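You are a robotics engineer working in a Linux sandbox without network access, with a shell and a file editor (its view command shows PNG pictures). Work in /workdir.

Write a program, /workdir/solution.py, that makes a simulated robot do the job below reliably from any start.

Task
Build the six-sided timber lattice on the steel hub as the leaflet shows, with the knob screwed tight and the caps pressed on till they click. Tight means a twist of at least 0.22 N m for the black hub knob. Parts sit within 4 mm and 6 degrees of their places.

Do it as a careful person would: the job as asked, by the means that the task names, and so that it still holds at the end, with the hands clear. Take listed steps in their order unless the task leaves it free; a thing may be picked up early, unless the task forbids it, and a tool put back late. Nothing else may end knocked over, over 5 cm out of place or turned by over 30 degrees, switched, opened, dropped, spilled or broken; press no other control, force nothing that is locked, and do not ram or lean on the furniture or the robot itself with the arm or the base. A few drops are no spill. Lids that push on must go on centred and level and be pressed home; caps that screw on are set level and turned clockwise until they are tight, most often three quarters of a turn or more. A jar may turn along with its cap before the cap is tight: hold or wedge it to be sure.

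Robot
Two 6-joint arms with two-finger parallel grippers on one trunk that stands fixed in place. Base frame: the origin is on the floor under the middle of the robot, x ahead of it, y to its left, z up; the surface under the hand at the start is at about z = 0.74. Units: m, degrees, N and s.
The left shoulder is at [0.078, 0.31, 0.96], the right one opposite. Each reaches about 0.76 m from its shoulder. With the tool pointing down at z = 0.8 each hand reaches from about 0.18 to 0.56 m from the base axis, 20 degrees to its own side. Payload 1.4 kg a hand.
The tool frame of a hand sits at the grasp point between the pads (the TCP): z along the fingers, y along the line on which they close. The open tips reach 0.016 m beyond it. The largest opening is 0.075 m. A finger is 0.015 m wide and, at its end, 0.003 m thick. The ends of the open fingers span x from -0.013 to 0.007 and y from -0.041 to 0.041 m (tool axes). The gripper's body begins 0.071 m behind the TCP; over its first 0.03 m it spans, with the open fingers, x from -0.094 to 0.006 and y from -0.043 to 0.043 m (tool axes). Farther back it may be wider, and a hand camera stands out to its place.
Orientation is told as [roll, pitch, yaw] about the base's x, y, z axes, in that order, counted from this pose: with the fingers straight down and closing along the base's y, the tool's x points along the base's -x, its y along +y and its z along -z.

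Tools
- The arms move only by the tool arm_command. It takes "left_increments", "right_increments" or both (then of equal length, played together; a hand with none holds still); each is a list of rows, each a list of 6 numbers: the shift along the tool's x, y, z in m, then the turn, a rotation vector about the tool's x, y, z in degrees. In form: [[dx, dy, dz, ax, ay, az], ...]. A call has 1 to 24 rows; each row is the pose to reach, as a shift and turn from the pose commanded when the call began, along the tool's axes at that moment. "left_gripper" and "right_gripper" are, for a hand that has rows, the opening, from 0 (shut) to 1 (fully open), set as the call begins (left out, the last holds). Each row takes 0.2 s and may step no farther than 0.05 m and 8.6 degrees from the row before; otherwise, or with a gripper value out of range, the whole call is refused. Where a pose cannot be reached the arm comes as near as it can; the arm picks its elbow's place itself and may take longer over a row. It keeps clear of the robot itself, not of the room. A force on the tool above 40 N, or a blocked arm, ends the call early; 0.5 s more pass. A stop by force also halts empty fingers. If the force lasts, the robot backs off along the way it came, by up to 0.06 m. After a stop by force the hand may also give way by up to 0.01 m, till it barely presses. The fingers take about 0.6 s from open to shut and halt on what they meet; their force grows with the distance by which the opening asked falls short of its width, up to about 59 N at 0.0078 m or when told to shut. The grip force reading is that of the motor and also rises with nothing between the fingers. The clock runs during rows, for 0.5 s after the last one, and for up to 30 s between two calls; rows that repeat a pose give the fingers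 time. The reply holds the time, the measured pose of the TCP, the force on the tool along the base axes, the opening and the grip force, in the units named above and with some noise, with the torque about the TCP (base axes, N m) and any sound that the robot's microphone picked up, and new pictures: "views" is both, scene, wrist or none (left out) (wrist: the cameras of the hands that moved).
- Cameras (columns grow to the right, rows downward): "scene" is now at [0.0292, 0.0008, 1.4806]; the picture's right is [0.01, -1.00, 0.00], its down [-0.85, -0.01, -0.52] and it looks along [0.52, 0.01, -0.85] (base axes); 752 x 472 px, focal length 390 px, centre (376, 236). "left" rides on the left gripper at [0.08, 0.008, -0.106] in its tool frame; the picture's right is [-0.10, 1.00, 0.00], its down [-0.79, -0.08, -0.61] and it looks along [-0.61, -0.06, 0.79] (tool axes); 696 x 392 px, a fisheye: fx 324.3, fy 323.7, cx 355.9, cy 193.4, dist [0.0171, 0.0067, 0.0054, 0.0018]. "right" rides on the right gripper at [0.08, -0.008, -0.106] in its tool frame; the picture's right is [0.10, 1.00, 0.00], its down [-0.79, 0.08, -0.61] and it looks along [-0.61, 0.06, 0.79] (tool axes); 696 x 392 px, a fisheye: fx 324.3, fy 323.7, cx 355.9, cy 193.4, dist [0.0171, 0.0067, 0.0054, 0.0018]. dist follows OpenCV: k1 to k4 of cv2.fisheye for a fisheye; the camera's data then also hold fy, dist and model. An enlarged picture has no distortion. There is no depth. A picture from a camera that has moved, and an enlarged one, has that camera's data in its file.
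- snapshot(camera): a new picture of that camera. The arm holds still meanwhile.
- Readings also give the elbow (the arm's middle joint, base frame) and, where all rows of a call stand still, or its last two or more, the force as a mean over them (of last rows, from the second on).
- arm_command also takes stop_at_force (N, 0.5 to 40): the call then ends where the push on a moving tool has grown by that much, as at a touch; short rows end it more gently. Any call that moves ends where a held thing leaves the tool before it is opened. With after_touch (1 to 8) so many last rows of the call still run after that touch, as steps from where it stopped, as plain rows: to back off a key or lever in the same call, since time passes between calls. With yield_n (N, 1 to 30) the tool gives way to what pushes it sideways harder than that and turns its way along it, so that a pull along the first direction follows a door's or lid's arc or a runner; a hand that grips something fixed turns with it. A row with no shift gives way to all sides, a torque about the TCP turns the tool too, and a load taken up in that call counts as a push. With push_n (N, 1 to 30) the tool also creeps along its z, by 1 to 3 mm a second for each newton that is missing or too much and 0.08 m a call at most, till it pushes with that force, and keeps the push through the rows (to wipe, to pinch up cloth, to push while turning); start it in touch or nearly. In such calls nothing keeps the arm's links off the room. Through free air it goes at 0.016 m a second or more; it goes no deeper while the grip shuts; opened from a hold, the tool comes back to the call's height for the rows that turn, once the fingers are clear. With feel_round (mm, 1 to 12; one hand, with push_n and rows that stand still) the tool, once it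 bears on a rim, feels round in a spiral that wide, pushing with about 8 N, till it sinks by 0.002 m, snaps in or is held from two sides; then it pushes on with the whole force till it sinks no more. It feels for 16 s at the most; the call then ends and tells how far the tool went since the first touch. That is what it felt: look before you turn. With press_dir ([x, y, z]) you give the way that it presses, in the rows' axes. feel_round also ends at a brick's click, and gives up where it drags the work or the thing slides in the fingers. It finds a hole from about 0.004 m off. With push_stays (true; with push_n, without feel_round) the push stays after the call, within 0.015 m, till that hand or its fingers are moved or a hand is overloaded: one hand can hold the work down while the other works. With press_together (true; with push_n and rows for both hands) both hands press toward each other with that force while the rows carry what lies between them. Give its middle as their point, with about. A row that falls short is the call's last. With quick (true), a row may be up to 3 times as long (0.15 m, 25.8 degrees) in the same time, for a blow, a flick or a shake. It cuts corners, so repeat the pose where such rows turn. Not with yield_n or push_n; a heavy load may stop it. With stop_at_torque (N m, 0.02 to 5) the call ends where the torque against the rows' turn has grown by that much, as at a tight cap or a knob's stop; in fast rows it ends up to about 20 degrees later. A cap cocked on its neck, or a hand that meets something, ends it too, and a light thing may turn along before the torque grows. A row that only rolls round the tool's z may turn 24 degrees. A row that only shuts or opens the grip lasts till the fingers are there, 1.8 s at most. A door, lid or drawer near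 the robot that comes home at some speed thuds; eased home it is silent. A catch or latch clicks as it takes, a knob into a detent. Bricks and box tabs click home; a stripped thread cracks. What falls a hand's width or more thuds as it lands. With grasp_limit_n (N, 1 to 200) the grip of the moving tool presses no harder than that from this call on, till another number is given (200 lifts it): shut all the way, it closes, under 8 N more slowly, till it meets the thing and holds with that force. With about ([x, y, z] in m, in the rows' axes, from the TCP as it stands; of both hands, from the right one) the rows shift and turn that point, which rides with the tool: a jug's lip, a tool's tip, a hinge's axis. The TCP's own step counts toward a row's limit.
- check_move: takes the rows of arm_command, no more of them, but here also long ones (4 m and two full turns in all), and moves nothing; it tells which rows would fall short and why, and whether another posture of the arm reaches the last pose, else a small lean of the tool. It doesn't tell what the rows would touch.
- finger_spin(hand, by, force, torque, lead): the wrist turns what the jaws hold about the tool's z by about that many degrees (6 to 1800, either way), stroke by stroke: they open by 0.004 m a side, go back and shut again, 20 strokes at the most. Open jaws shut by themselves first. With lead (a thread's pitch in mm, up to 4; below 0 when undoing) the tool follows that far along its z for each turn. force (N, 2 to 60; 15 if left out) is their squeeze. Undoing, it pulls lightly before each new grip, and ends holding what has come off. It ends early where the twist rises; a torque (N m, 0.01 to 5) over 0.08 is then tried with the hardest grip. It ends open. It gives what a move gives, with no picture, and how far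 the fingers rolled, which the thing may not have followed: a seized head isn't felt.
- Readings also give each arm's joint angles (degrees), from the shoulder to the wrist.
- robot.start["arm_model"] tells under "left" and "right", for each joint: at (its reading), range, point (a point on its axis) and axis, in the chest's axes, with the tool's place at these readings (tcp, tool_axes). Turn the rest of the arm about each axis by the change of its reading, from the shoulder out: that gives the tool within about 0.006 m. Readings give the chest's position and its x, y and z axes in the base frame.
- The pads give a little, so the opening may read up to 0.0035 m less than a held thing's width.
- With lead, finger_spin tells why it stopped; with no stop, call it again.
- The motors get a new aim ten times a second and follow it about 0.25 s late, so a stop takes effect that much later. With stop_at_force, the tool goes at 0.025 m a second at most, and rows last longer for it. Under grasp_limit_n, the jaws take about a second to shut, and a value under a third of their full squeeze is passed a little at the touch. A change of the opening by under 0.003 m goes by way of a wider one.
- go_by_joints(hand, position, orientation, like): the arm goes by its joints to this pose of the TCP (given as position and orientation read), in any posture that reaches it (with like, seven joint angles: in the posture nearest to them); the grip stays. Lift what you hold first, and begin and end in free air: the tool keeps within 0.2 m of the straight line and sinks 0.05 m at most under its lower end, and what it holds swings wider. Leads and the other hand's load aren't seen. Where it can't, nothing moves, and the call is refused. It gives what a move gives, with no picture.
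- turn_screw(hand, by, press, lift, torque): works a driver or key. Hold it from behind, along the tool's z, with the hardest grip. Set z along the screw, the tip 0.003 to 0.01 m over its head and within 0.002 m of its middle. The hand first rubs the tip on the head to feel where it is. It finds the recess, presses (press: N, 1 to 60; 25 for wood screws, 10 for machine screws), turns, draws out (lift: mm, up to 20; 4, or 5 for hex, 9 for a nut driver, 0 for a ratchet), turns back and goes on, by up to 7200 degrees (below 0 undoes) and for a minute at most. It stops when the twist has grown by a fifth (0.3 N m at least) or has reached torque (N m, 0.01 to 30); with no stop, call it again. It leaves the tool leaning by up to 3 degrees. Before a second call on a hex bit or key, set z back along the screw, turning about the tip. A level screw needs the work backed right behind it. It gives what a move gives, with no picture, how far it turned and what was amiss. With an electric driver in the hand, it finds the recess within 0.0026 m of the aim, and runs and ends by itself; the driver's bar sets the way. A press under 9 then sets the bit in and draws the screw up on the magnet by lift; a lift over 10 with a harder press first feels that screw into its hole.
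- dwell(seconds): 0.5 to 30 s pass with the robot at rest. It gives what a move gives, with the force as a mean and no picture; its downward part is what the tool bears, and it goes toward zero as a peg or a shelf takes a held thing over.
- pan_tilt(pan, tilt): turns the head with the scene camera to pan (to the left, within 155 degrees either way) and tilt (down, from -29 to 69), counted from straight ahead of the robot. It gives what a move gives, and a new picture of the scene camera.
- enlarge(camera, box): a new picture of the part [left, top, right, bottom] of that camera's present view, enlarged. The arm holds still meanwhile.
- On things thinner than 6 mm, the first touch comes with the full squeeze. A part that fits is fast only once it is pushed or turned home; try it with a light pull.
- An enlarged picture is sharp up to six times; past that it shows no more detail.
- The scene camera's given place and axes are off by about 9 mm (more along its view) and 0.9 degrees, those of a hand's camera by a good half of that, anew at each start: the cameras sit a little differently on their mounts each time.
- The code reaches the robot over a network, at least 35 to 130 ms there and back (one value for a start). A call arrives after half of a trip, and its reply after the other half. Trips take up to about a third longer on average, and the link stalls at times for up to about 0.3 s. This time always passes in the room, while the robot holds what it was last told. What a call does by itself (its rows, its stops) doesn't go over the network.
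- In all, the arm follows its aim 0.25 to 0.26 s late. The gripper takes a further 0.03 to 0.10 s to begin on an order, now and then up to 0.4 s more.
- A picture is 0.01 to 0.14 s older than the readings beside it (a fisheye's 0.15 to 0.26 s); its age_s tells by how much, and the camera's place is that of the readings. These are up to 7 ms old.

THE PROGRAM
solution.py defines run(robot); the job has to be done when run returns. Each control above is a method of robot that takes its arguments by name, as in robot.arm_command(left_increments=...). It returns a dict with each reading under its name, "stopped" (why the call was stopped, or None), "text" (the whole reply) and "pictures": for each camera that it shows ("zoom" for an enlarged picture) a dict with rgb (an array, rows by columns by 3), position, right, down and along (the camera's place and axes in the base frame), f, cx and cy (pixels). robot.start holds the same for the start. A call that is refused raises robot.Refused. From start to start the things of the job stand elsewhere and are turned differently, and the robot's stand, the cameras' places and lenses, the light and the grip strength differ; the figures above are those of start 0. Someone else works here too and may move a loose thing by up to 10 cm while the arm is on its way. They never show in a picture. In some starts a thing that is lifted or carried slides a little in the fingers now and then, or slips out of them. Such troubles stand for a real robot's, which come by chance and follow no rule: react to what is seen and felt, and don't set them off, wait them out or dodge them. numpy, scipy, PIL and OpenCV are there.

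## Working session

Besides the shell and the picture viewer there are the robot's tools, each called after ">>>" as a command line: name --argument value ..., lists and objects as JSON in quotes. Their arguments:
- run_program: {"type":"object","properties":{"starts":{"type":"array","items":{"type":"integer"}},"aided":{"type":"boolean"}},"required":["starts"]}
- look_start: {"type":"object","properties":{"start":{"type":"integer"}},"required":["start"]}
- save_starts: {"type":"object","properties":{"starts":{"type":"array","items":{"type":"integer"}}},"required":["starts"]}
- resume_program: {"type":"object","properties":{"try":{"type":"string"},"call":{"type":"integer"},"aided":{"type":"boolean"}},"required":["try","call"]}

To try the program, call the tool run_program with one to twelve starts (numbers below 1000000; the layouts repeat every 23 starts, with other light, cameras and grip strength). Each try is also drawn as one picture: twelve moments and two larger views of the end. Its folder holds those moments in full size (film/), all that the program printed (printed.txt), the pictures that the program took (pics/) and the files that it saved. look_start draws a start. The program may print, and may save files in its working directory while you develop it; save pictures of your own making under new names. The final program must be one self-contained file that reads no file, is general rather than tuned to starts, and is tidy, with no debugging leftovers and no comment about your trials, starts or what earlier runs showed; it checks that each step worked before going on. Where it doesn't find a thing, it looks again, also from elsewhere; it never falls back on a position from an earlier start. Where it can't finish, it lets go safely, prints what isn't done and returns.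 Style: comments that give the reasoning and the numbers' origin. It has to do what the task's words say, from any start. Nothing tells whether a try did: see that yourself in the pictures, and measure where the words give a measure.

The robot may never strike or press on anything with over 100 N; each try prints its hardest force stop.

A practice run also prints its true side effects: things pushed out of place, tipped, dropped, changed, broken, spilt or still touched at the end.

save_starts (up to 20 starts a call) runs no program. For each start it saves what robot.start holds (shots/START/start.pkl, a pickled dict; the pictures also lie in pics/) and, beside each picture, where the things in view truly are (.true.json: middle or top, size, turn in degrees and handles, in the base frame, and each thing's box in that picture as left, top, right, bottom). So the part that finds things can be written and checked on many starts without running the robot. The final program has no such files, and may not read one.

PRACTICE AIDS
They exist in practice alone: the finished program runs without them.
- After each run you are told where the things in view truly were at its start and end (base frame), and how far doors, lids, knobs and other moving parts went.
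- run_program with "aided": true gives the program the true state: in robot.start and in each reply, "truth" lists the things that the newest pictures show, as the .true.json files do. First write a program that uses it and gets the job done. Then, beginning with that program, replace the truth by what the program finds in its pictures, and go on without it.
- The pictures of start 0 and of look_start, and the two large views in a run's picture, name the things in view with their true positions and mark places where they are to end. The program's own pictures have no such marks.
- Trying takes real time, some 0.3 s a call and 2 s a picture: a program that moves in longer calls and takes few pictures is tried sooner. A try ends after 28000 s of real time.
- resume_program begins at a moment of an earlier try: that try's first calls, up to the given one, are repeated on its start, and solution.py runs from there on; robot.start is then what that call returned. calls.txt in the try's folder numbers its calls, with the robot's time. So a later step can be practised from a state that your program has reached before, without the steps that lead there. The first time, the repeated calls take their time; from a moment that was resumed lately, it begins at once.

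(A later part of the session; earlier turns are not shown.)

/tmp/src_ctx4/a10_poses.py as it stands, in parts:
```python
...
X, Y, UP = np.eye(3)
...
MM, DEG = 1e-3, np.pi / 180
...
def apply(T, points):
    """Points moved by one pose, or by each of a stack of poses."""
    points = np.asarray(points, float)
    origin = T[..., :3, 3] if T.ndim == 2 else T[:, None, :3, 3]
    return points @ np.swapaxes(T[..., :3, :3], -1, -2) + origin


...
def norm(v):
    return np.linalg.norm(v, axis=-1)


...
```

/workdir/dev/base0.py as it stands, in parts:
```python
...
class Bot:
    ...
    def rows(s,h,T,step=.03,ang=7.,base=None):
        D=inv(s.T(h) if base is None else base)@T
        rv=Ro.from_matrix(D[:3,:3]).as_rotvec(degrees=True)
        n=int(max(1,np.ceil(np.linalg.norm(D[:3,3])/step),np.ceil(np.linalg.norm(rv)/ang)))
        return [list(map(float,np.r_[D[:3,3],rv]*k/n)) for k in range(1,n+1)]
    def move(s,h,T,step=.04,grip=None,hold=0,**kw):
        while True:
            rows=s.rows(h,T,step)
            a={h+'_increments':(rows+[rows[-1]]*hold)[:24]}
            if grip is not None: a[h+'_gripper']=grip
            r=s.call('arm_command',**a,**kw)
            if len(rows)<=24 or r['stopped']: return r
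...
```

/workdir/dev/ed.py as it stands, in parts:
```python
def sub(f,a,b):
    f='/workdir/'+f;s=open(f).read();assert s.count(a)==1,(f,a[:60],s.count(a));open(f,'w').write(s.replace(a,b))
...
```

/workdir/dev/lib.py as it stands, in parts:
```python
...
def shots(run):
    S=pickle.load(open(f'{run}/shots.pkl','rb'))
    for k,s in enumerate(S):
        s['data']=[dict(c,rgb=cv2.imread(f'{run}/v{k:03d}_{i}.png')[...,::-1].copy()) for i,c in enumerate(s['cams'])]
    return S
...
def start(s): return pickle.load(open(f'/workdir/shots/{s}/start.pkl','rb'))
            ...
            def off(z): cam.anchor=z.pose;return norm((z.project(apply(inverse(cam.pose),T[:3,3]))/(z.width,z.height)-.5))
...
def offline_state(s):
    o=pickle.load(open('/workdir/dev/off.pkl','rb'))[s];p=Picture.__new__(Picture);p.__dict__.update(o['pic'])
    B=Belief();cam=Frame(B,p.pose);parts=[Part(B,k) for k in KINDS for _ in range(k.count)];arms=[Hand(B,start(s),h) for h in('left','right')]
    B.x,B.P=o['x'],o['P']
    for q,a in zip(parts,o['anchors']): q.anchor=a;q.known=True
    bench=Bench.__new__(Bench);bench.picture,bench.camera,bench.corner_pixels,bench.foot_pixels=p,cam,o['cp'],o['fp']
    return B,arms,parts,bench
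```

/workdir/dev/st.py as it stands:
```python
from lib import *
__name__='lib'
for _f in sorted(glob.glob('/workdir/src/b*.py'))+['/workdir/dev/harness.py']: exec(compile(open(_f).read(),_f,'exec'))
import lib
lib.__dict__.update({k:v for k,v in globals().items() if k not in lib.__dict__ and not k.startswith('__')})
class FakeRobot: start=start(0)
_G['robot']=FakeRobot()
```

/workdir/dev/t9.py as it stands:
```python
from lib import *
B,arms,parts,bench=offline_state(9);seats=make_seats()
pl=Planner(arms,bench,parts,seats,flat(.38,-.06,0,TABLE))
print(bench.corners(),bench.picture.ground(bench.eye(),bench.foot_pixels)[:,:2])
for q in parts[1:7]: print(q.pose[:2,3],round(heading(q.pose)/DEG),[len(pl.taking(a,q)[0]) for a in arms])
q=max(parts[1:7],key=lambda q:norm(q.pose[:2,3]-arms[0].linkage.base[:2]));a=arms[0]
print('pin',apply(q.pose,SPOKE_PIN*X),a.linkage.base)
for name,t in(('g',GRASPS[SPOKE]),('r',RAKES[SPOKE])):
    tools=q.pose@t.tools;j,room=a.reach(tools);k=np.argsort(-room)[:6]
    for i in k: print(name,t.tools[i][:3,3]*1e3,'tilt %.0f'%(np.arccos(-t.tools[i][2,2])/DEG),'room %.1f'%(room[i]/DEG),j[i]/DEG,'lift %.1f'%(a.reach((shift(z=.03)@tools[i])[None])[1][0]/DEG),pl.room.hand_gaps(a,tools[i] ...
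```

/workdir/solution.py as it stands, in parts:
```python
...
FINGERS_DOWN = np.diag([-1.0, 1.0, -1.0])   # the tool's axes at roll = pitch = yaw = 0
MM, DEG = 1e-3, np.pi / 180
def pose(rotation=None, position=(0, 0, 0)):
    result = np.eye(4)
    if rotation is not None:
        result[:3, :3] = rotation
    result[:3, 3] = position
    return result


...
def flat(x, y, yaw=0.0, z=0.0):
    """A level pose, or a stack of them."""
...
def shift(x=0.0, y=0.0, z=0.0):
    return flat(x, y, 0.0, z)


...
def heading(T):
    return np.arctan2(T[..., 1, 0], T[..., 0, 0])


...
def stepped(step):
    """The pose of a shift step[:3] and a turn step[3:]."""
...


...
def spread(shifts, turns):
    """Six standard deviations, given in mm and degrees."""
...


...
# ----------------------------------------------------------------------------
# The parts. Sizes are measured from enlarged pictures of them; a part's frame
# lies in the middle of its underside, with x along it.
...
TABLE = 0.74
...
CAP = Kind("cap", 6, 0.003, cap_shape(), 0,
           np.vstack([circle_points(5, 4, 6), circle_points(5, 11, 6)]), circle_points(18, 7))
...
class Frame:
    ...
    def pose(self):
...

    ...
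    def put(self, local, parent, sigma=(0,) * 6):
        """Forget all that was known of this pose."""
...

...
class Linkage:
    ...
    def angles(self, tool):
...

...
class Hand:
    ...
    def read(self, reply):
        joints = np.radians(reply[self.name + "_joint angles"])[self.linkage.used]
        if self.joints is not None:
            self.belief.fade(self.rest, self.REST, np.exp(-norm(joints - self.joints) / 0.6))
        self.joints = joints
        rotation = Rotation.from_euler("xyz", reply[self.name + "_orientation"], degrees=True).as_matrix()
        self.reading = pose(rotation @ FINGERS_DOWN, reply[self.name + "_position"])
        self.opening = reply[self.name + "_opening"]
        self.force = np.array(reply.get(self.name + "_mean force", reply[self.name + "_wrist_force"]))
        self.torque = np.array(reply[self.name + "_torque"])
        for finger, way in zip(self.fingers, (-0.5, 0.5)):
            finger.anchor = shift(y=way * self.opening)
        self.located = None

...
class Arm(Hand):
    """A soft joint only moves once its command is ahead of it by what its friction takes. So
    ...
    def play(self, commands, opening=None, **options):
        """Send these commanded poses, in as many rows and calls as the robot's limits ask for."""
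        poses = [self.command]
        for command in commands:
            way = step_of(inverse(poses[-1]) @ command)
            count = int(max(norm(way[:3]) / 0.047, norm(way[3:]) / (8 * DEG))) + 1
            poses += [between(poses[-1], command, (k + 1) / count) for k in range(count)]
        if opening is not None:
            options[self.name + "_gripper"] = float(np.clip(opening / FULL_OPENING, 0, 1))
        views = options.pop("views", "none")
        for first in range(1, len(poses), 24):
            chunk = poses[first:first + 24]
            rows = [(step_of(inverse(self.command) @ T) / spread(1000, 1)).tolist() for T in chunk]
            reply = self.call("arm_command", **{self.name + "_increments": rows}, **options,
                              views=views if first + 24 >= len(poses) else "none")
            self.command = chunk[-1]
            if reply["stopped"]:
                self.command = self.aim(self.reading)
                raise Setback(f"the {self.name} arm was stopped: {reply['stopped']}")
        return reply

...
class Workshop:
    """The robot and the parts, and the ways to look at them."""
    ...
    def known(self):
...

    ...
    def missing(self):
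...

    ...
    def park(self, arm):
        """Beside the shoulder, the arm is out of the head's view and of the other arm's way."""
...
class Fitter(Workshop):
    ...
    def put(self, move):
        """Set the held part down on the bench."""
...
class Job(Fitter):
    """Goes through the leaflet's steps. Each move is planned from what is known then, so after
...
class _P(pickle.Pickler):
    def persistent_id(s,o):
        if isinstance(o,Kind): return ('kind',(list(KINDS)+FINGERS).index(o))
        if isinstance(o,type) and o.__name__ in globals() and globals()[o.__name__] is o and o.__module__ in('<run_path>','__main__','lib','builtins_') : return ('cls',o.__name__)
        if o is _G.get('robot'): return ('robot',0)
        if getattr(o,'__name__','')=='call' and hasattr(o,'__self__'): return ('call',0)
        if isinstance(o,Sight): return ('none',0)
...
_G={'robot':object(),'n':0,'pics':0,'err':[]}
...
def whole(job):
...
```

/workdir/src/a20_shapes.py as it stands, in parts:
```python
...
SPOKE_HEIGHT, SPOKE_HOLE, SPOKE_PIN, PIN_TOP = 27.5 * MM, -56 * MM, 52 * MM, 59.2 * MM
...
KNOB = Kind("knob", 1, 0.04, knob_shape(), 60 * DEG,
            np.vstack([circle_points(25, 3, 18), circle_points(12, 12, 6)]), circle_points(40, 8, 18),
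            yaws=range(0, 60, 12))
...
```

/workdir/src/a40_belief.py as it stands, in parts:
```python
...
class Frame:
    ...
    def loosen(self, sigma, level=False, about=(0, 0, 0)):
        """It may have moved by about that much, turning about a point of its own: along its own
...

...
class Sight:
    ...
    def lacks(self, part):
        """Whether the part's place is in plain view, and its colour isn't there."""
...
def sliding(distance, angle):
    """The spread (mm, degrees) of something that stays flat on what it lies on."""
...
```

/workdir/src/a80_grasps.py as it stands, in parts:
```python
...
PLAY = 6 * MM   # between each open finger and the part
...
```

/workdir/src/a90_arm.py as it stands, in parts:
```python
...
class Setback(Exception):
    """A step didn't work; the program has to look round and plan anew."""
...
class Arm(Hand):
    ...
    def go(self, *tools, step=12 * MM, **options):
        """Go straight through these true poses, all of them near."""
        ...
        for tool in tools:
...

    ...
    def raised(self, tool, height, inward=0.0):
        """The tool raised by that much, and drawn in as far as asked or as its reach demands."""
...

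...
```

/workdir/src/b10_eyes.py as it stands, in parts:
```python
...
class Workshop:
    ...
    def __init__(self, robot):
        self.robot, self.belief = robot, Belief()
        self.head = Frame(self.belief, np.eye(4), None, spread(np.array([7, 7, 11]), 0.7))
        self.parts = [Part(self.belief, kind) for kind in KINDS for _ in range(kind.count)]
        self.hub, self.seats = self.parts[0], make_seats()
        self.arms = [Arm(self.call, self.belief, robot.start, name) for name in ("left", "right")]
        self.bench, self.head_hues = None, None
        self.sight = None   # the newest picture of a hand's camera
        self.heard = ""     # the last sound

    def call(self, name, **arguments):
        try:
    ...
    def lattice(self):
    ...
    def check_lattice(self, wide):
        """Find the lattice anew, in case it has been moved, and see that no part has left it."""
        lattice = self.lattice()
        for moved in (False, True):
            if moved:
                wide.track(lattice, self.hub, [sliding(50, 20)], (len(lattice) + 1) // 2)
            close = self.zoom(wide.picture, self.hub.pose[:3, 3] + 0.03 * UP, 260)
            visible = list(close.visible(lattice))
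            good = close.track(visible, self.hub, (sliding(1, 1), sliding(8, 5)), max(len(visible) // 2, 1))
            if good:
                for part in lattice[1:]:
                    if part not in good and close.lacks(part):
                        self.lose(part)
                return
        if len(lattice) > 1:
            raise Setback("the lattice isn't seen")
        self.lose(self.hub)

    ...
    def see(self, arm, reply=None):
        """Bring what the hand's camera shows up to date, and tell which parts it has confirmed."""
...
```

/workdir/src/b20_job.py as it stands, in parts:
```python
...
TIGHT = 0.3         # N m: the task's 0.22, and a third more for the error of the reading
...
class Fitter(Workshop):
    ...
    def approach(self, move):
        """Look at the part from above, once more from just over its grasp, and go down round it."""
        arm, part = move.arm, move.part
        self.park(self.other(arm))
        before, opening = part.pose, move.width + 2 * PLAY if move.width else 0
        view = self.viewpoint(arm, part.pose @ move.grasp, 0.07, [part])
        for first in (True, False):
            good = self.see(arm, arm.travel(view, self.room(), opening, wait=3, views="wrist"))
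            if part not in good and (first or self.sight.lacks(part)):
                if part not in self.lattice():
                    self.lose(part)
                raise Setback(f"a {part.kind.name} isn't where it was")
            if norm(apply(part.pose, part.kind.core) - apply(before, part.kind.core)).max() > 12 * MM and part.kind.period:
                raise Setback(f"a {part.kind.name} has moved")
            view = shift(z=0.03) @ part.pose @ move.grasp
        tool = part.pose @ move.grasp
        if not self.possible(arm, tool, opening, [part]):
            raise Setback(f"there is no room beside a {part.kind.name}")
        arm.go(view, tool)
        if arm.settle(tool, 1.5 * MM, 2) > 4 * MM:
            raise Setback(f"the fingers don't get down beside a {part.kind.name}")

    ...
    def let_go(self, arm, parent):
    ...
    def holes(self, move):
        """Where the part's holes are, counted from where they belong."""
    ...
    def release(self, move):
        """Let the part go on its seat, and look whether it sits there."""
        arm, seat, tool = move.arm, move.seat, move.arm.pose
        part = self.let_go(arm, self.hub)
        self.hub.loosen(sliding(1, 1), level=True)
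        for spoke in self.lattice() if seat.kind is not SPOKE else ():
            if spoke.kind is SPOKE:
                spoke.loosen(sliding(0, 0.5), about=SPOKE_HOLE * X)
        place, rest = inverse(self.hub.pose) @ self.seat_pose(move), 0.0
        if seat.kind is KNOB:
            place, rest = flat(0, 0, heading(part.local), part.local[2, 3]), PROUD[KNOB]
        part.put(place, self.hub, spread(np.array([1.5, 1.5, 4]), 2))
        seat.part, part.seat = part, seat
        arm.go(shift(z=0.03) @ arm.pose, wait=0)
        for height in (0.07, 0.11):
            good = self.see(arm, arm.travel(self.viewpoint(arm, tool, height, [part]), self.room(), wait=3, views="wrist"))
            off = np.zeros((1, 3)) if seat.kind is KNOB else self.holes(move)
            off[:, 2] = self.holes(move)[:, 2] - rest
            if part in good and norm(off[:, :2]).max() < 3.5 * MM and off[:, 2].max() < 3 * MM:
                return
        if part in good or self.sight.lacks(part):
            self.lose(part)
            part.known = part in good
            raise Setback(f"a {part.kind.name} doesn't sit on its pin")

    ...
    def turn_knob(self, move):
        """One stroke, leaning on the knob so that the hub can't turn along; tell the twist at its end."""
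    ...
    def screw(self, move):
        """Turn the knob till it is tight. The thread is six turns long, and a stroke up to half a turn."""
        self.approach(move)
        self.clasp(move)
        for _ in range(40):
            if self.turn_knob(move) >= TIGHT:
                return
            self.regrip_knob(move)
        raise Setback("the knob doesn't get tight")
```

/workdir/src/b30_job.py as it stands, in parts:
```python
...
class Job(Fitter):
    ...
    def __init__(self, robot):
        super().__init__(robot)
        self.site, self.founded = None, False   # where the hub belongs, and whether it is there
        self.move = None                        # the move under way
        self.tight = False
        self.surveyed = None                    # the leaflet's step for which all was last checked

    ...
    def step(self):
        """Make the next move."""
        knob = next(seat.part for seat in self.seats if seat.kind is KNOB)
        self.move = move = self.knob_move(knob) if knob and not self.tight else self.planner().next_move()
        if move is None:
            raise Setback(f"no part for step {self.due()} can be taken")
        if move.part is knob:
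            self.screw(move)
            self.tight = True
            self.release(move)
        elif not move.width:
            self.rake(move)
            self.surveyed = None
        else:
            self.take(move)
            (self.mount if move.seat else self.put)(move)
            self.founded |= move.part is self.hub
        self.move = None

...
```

```bash
cd /workdir; cat > /tmp/e.py <<'E'
from ed import *
f='src/b20_job.py'
sub(f,'''            if norm(apply(part.pose, part.kind.core) - apply(before, part.kind.core)).max() > 12 * MM and part.kind.period:
                raise Setback(f"a {part.kind.name} has moved")
''','')
sub(f,'before, opening = part.pose, move.width + 2 * PLAY if move.width else 0','opening = move.width + 2 * PLAY if move.width else 0')
sub(f,'''            off = np.zeros((1, 3)) if seat.kind is KNOB else self.holes(move)
            off[:, 2] = self.holes(move)[:, 2] - rest
''','''            off = self.holes(move) - rest * UP
''')
sub(f,'''            if self.turn_knob(move) >= TIGHT:
                return
''','''            if self.turn_knob(move) >= TIGHT:
                self.tight = True
                self.let_go(move.arm, self.hub)
                self.hub.loosen(sliding(1, 2), level=True)
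                for part in self.lattice()[1:-1]:
                    part.loosen(sliding(0, 1), about=SPOKE_HOLE * X)
                self.see(move.arm, move.arm.go(move.arm.raised(move.arm.pose, 0.07), wait=3, views="wrist"))
                return
''')
f='src/b30_job.py'
sub(f,'''            self.tight = True
            self.release(move)
''','')
sub(f,'''        self.tight = False
''','')
f='src/b10_eyes.py'
sub(f,'''        self.heard = ""     # the last sound
''','''        self.heard = ""     # the last sound
        self.tight = False  # whether the knob is
''')
sub(f,'if part not in good and close.lacks(part):','if part not in good and close.lacks(part) and not (self.tight and part.seat.step <= 3):')
E
PYTHONPATH=$PYTHONPATH:dev python3 /tmp/e.py; sh dev/mk.sh; cd dev; python3 - <<'E'
from lib import *
S=shots('/workdir/runs/008_start1');D=S[4]['data']
for d in D[:3]: print(d['along'],d['cx'],d['f'])
import resource;print(resource.getrusage(0).ru_maxrss//1024)
E
/usr/bin/time -f %MkB python3 t_plan.py 4 2>&1 | tail -1; (cat t_plan.py; echo "import resource;print(resource.getrusage(0).ru_maxrss//1024)") > t9.py; python3 t9.py 4 | tail -1
```

```text
[ 0.53    0.0001 -0.848 ] 376.0 365.7
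[ 0.53    0.0001 -0.848 ] 1122.0 1091.4
[ 0.53    0.0001 -0.848 ] 376.0 1091.4
112
bash: line 165: /usr/bin/time: No such file or directory
152
```

```bash
cd /workdir/dev; cat > names.py <<'E'
import ast,sys,builtins,dis,runpy,types,re,os
src=open(sys.argv[1]).read();os.chdir('/workdir/dev');g={'__name__':'x'};code=compile(src,'s','exec');exec(code,g)
def walk(c):
    for i in dis.get_instructions(c):
        if i.opname=='LOAD_GLOBAL' and i.argval not in g and not hasattr(builtins,i.argval): print('undefined',i.argval,c.co_name)
    for k in c.co_consts:
        if isinstance(k,types.CodeType): walk(k)
walk(code)
t=ast.parse(src);st={n.attr for n in ast.walk(t) if isinstance(n,ast.Attribute) and isinstance(n.ctx,ast.Store)}|{n.name for n in ast.walk(t) if isinstance(n,ast.FunctionDef)}|{n.id for n in ast.walk(t) if isinstance(n,ast.Name) and isinstance(n.ctx,ast.Store)}
import numpy as np
ld={n.attr for n in ast.walk(t) if isinstance(n,ast.Attribute) and isinstance(n.ctx,ast.Load) and not(isinstance(n.value,ast.Name) and n.value.id in('np','cv2','ndimage','itertools','os','time','pickle','sys'))}
print('attrs?',sorted(a for a in ld-st if not any(hasattr(o,a) for o in(np.ndarray,list,dict,str,set,np.linalg,np.random.Generator))))
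used=ld|{n.id for n in ast.walk(t) if isinstance(n,ast.Name) and isinstance(n.ctx,ast.Load)}
print('unused?',sorted(a for a in st-used if not a.startswith('_')))
E
cat > fake.py <<'E'
from st import *
import random
class Fake:
    class Refused(Exception): pass
    def __init__(s,job,p): s.job=job;s.start=start(0);s.cmd={a.name:a.reading for a in job.arms};s.op={a.name:a.opening for a in job.arms};s.t=0;s.p=p;s.turned=0
    def arm_command(s,**k):
        r={'stopped':None,'text':'','time':s.t,'pictures':{}}
        for a in s.job.arms:
            h=a.name;rows=k.get(h+'_increments');T=a.reading
            if rows:
                assert len(rows)<=24;s.t+=.5+.2*len(rows)
                s.cmd[h]=a.command@stepped(np.array(rows[-1])*spread(1000,1));T=s.cmd[h]
                if _G.get('tw') is not None or _G.get('pr'): T=_G.get('want',T)
                if h+'_gripper' in k: s.op[h]=k[h+'_gripper']*.075 or (s.job.move.width if s.job.move and s.op[h]>0 else 0)
                if a.held and not a.held.seat and random.random()<s.p:
                    r['stopped']='fake';s.op[h]*=random.random()<.5
                if a.held and a.held.kind is CAP and _G.get('pr'): r['text']='heard: snap'
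            j=np.zeros(7);j[a.linkage.used]=a.linkage.angles(T)/DEG
            r.update({h+'_joint angles':j,h+'_orientation':Rotation.from_matrix(T[:3,:3]@FINGERS_DOWN).as_euler('xyz',degrees=True),h+'_position':T[:3,3],h+'_opening':s.op[h],h+'_wrist_force':np.zeros(3),h+'_torque':np.array([0,0,.4])})
        return r
_aim=Arm.aim
def aim(s,reading,lead=0.,push=0.): _G['want']=reading;return _aim(s,reading,lead,push)
Arm.aim=aim
_pr=Arm.press
def press(s,*a,**k):
    _G['pr']=1
    try: return _pr(s,*a,**k)
    finally: _G['pr']=0
Arm.press=press
class S0:
    def lacks(s,p): return False
def see(self,arm,reply=None):
    self.sight=S0()
    k=self.parts[7]
    if k.seat and k.parent is self.hub: k.anchor=shift(z=-.6*MM)@k.anchor
    return {p:1 for p in self.known()}
Workshop.see=see
def survey(self):
    for a in self.arms: self.park(a)
    for p in self.missing(): p.put(flat(*p.pose[:2,3],heading(p.pose),TABLE),None);p.known=True
Workshop.survey=survey
dump=lambda *a:None
import lib;lib.dump=dump
def main(s,p):
    B,arms,parts,bench=offline_state(s);R=FakeRobot();R.start=start(s);job=Job(R)
    job.belief.x,job.belief.P=B.x,B.P;bench.camera=job.head;job.bench=bench
    for a,b in zip(job.parts,parts): a.anchor=b.anchor;a.known=True
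    for a in job.arms: a.calibrated=True
    job.robot=Fake(job,p);whole(job)
if __name__ in('__main__','lib'):
    import st;st.dump=dump
    random.seed(1);main(int(sys.argv[1]),float(sys.argv[2]))
E
python3 names.py ../solution.py; (timeout 550 python3 fake.py 9 0 > /tmp/f1.txt 2>&1 &  timeout 550 python3 fake.py 2 0.02 > /tmp/f2.txt 2>&1; wait); for f in /tmp/f1.txt /tmp/f2.txt; do grep -v "END\|press\|off \[" $f | tail -12 | cut -c1-180; grep SETBACK $f | cut -d' ' -f3- | sort | uniq -c; done
```

```text
attrs? ['Refused', '__self__', '_reconstructor', 'as_matrix', 'as_rotvec', 'basename', 'default_rng', 'equations', 'format_exc', 'from_euler', 'from_matrix', 'getrusage', 'ru_maxrss', 'suppress']
unused? ['FREE', 'persistent_id', 'persistent_load', 'reducer_override', 'rel', 'run']
                                           ~~~~~~~^^^^^^^^^^^^^^^^^^^^^^^^^^^^^^
  File "/workdir/src/a90_arm.py", line 71, in follow
    commands = self.leading(readings)
  File "/workdir/src/a90_arm.py", line 66, in leading
    commands.append(self.aim(reading, sides * self.SLACK, push))
                    ~~~~~~~~^^^^^^^^^^^^^^^^^^^^^^^^^^^^^^^^^^^
  File "/workdir/dev/fake.py", line 22, in aim
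    def aim(s,reading,lead=0.,push=0.): _G['want']=reading;return _aim(s,reading,lead,push)
                                        ^^
NameError: name '_G' is not defined

calls 0 t None cpu 3 MB 121 seated 0 skews [] ["the knob isn't tight", "a spoke of step 2 isn't mounted", "a spoke of step 2 isn't mounted"]
                                           ~~~~~~~^^^^^^^^^^^^^^^^^^^^^^^^^^^^^^
  File "/workdir/src/a90_arm.py", line 71, in follow
    commands = self.leading(readings)
  File "/workdir/src/a90_arm.py", line 66, in leading
    commands.append(self.aim(reading, sides * self.SLACK, push))
                    ~~~~~~~~^^^^^^^^^^^^^^^^^^^^^^^^^^^^^^^^^^^
  File "/workdir/dev/fake.py", line 22, in aim
    def aim(s,reading,lead=0.,push=0.): _G['want']=reading;return _aim(s,reading,lead,push)
                                        ^^
NameError: name '_G' is not defined

calls 0 t None cpu 3 MB 121 seated 0 skews [] ["the knob isn't tight", "a spoke of step 2 isn't mounted", "a spoke of step 2 isn't mounted"]
```

```bash
cd /workdir/dev; sed -i 's/^import random$/import random\nfrom st import _G/' fake.py; (timeout 550 python3 fake.py 9 0 > /tmp/f1.txt 2>&1 &  timeout 550 python3 fake.py 2 0.02 > /tmp/f2.txt 2>&1; wait); for f in /tmp/f1.txt /tmp/f2.txt; do grep -v "END\|press\|off \[" $f | tail -7 | cut -c1-180; grep SETBACK $f | cut -d' ' -f3- | sort | uniq -c; done
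```

```text
[291]   > arm_command 
[291]   lose spoke 6 [758.0 306.3 740.0]
[292]   > arm_command 
[293]   > arm_command 
[294]   > arm_command 
[295]   > arm_command 
calls 295 t 759.5999999999987 cpu 62 MB 162 seated 5 skews [0.0 0.0 0.0 0.0 0.0] ["the knob isn't tight", "a spoke of step 2 isn't mounted", "a knob of step 3 isn't mounted"]
[589] ROUND step 6 missing [] hub [386.1 -15.1  -9.9] skews [0.0 0.0 0.0 0.0 0.0 0.0]
[589] SETBACK no part for step 6 can be taken
Setback: no part for step 6 can be taken.
[589] ROUND step 6 missing [] hub [386.1 -15.1  -9.9] skews [0.0 0.0 0.0 0.0 0.0 0.0]
[589] SETBACK no part for step 6 can be taken
Setback: no part for step 6 can be taken.
calls 589 t 1221.3999999999974 cpu 104 MB 162 seated 17 skews [0.0 0.0 0.0 0.0 0.0 0.0] ['a knob seems to be over 4 mm off its place', "a cap of step 6 isn't mounted", "a cap of st
      7 no part for step 6 can be taken
      3 the left arm was stopped: fake
      5 the right arm was stopped: fake
```

```bash
cd /workdir/dev; grep "MOVE\|SETB\|RECOV\|lose" /tmp/f2.txt | cut -c1-170 | tail -22; grep END /tmp/f2.txt | tail -5
```

```text
[446] MOVE  lath 8 right seat 3 from [ 267.7 -307.3  740.0] lean 0 tilt 0 at [ 0.0  0.0 17.5] w 24 cost 0.8 t 939.2999999999996
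[462] MOVE  lath 11 right seat 5 from [ 500.5 -247.5  740.0] lean 0 tilt 0 at [-30.0   0.0  17.5] w 24 cost 1.1 t 974.6999999999996
[477] MOVE  lath 13 right seat 1 from [ 476.5 -533.0  740.0] lean 0 tilt 24 at [19.5 -0.0 18.8] w 24 cost 1.4 t 1002.1999999999995
[498] MOVE  cap 17 right seat 5 from [ 363.2 -219.8  740.0] lean 0 tilt 0 at [ 0.0  0.0 18.5] w 19 cost 1.2 t 1046.2999999999988
[514] MOVE  cap 16 left seat 1 from [549.5 266.8 740.0] lean 0 tilt 12 at [-2.3  0.0 19.5] w 19 cost 1.3 t 1075.4999999999986
[531] MOVE  cap 19 left seat 4 from [545.6 164.1 740.0] lean 0 tilt 12 at [-2.2  0.6 19.5] w 19 cost 1.5 t 1107.9999999999984
[539] SETBACK the left arm was stopped: fake
[539] RECOVER cap held True op 0.0 at [ 293.1 -126.4  817.3]
[540]   lose cap 19 [ 293.1 -126.4  817.4]
[544] MOVE  cap 18 left seat 4 from [334.0 211.2 740.0] lean 0 tilt 12 at [-2.0  1.1 19.5] w 19 cost 1.3 t 1134.8999999999983
[561] MOVE  cap 15 left seat 3 from [229.7 229.4 740.0] lean 0 tilt 22 at [ 4.1  0.0 19.8] w 19 cost 2.1 t 1167.3999999999978
[577] MOVE  cap 14 left seat 2 from [229.9 167.9 740.0] lean 0 tilt 22 at [ 2.9  2.9 19.8] w 19 cost 2.3 t 1198.9999999999975
[585] SETBACK the left arm was stopped: fake
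[585] RECOVER cap held True op 0.0 at [336.3 121.0 802.3]
[586]   lose cap 14 [336.3 121.0 802.4]
[589] SETBACK no part for step 6 can be taken
[589] SETBACK no part for step 6 can be taken
[589] SETBACK no part for step 6 can be taken
[589] SETBACK no part for step 6 can be taken
[589] SETBACK no part for step 6 can be taken
[589] SETBACK no part for step 6 can be taken
[589] SETBACK no part for step 6 can be taken
[589] END lath 5 [ 0.0  0.0  0.0  0.0  0.0 -0.0] [482.4 -95.7 778.1]
[589] END cap 1 [  0.0  -0.0   0.0   0.0   0.0 -75.0] [479.2  96.1 791.0]
[589] END cap 3 [  -0.0    0.0    0.0   -0.0   -0.0 -150.0] [243.3   9.9 791.0]
[589] END cap 4 [ -0.0   0.0   0.0   0.0   0.0 105.0] [ 293.1 -126.3  791.0]
[589] END cap 5 [ 0.0  0.0  0.0  0.0  0.0 60.0] [ 435.9 -151.3  791.0]
```

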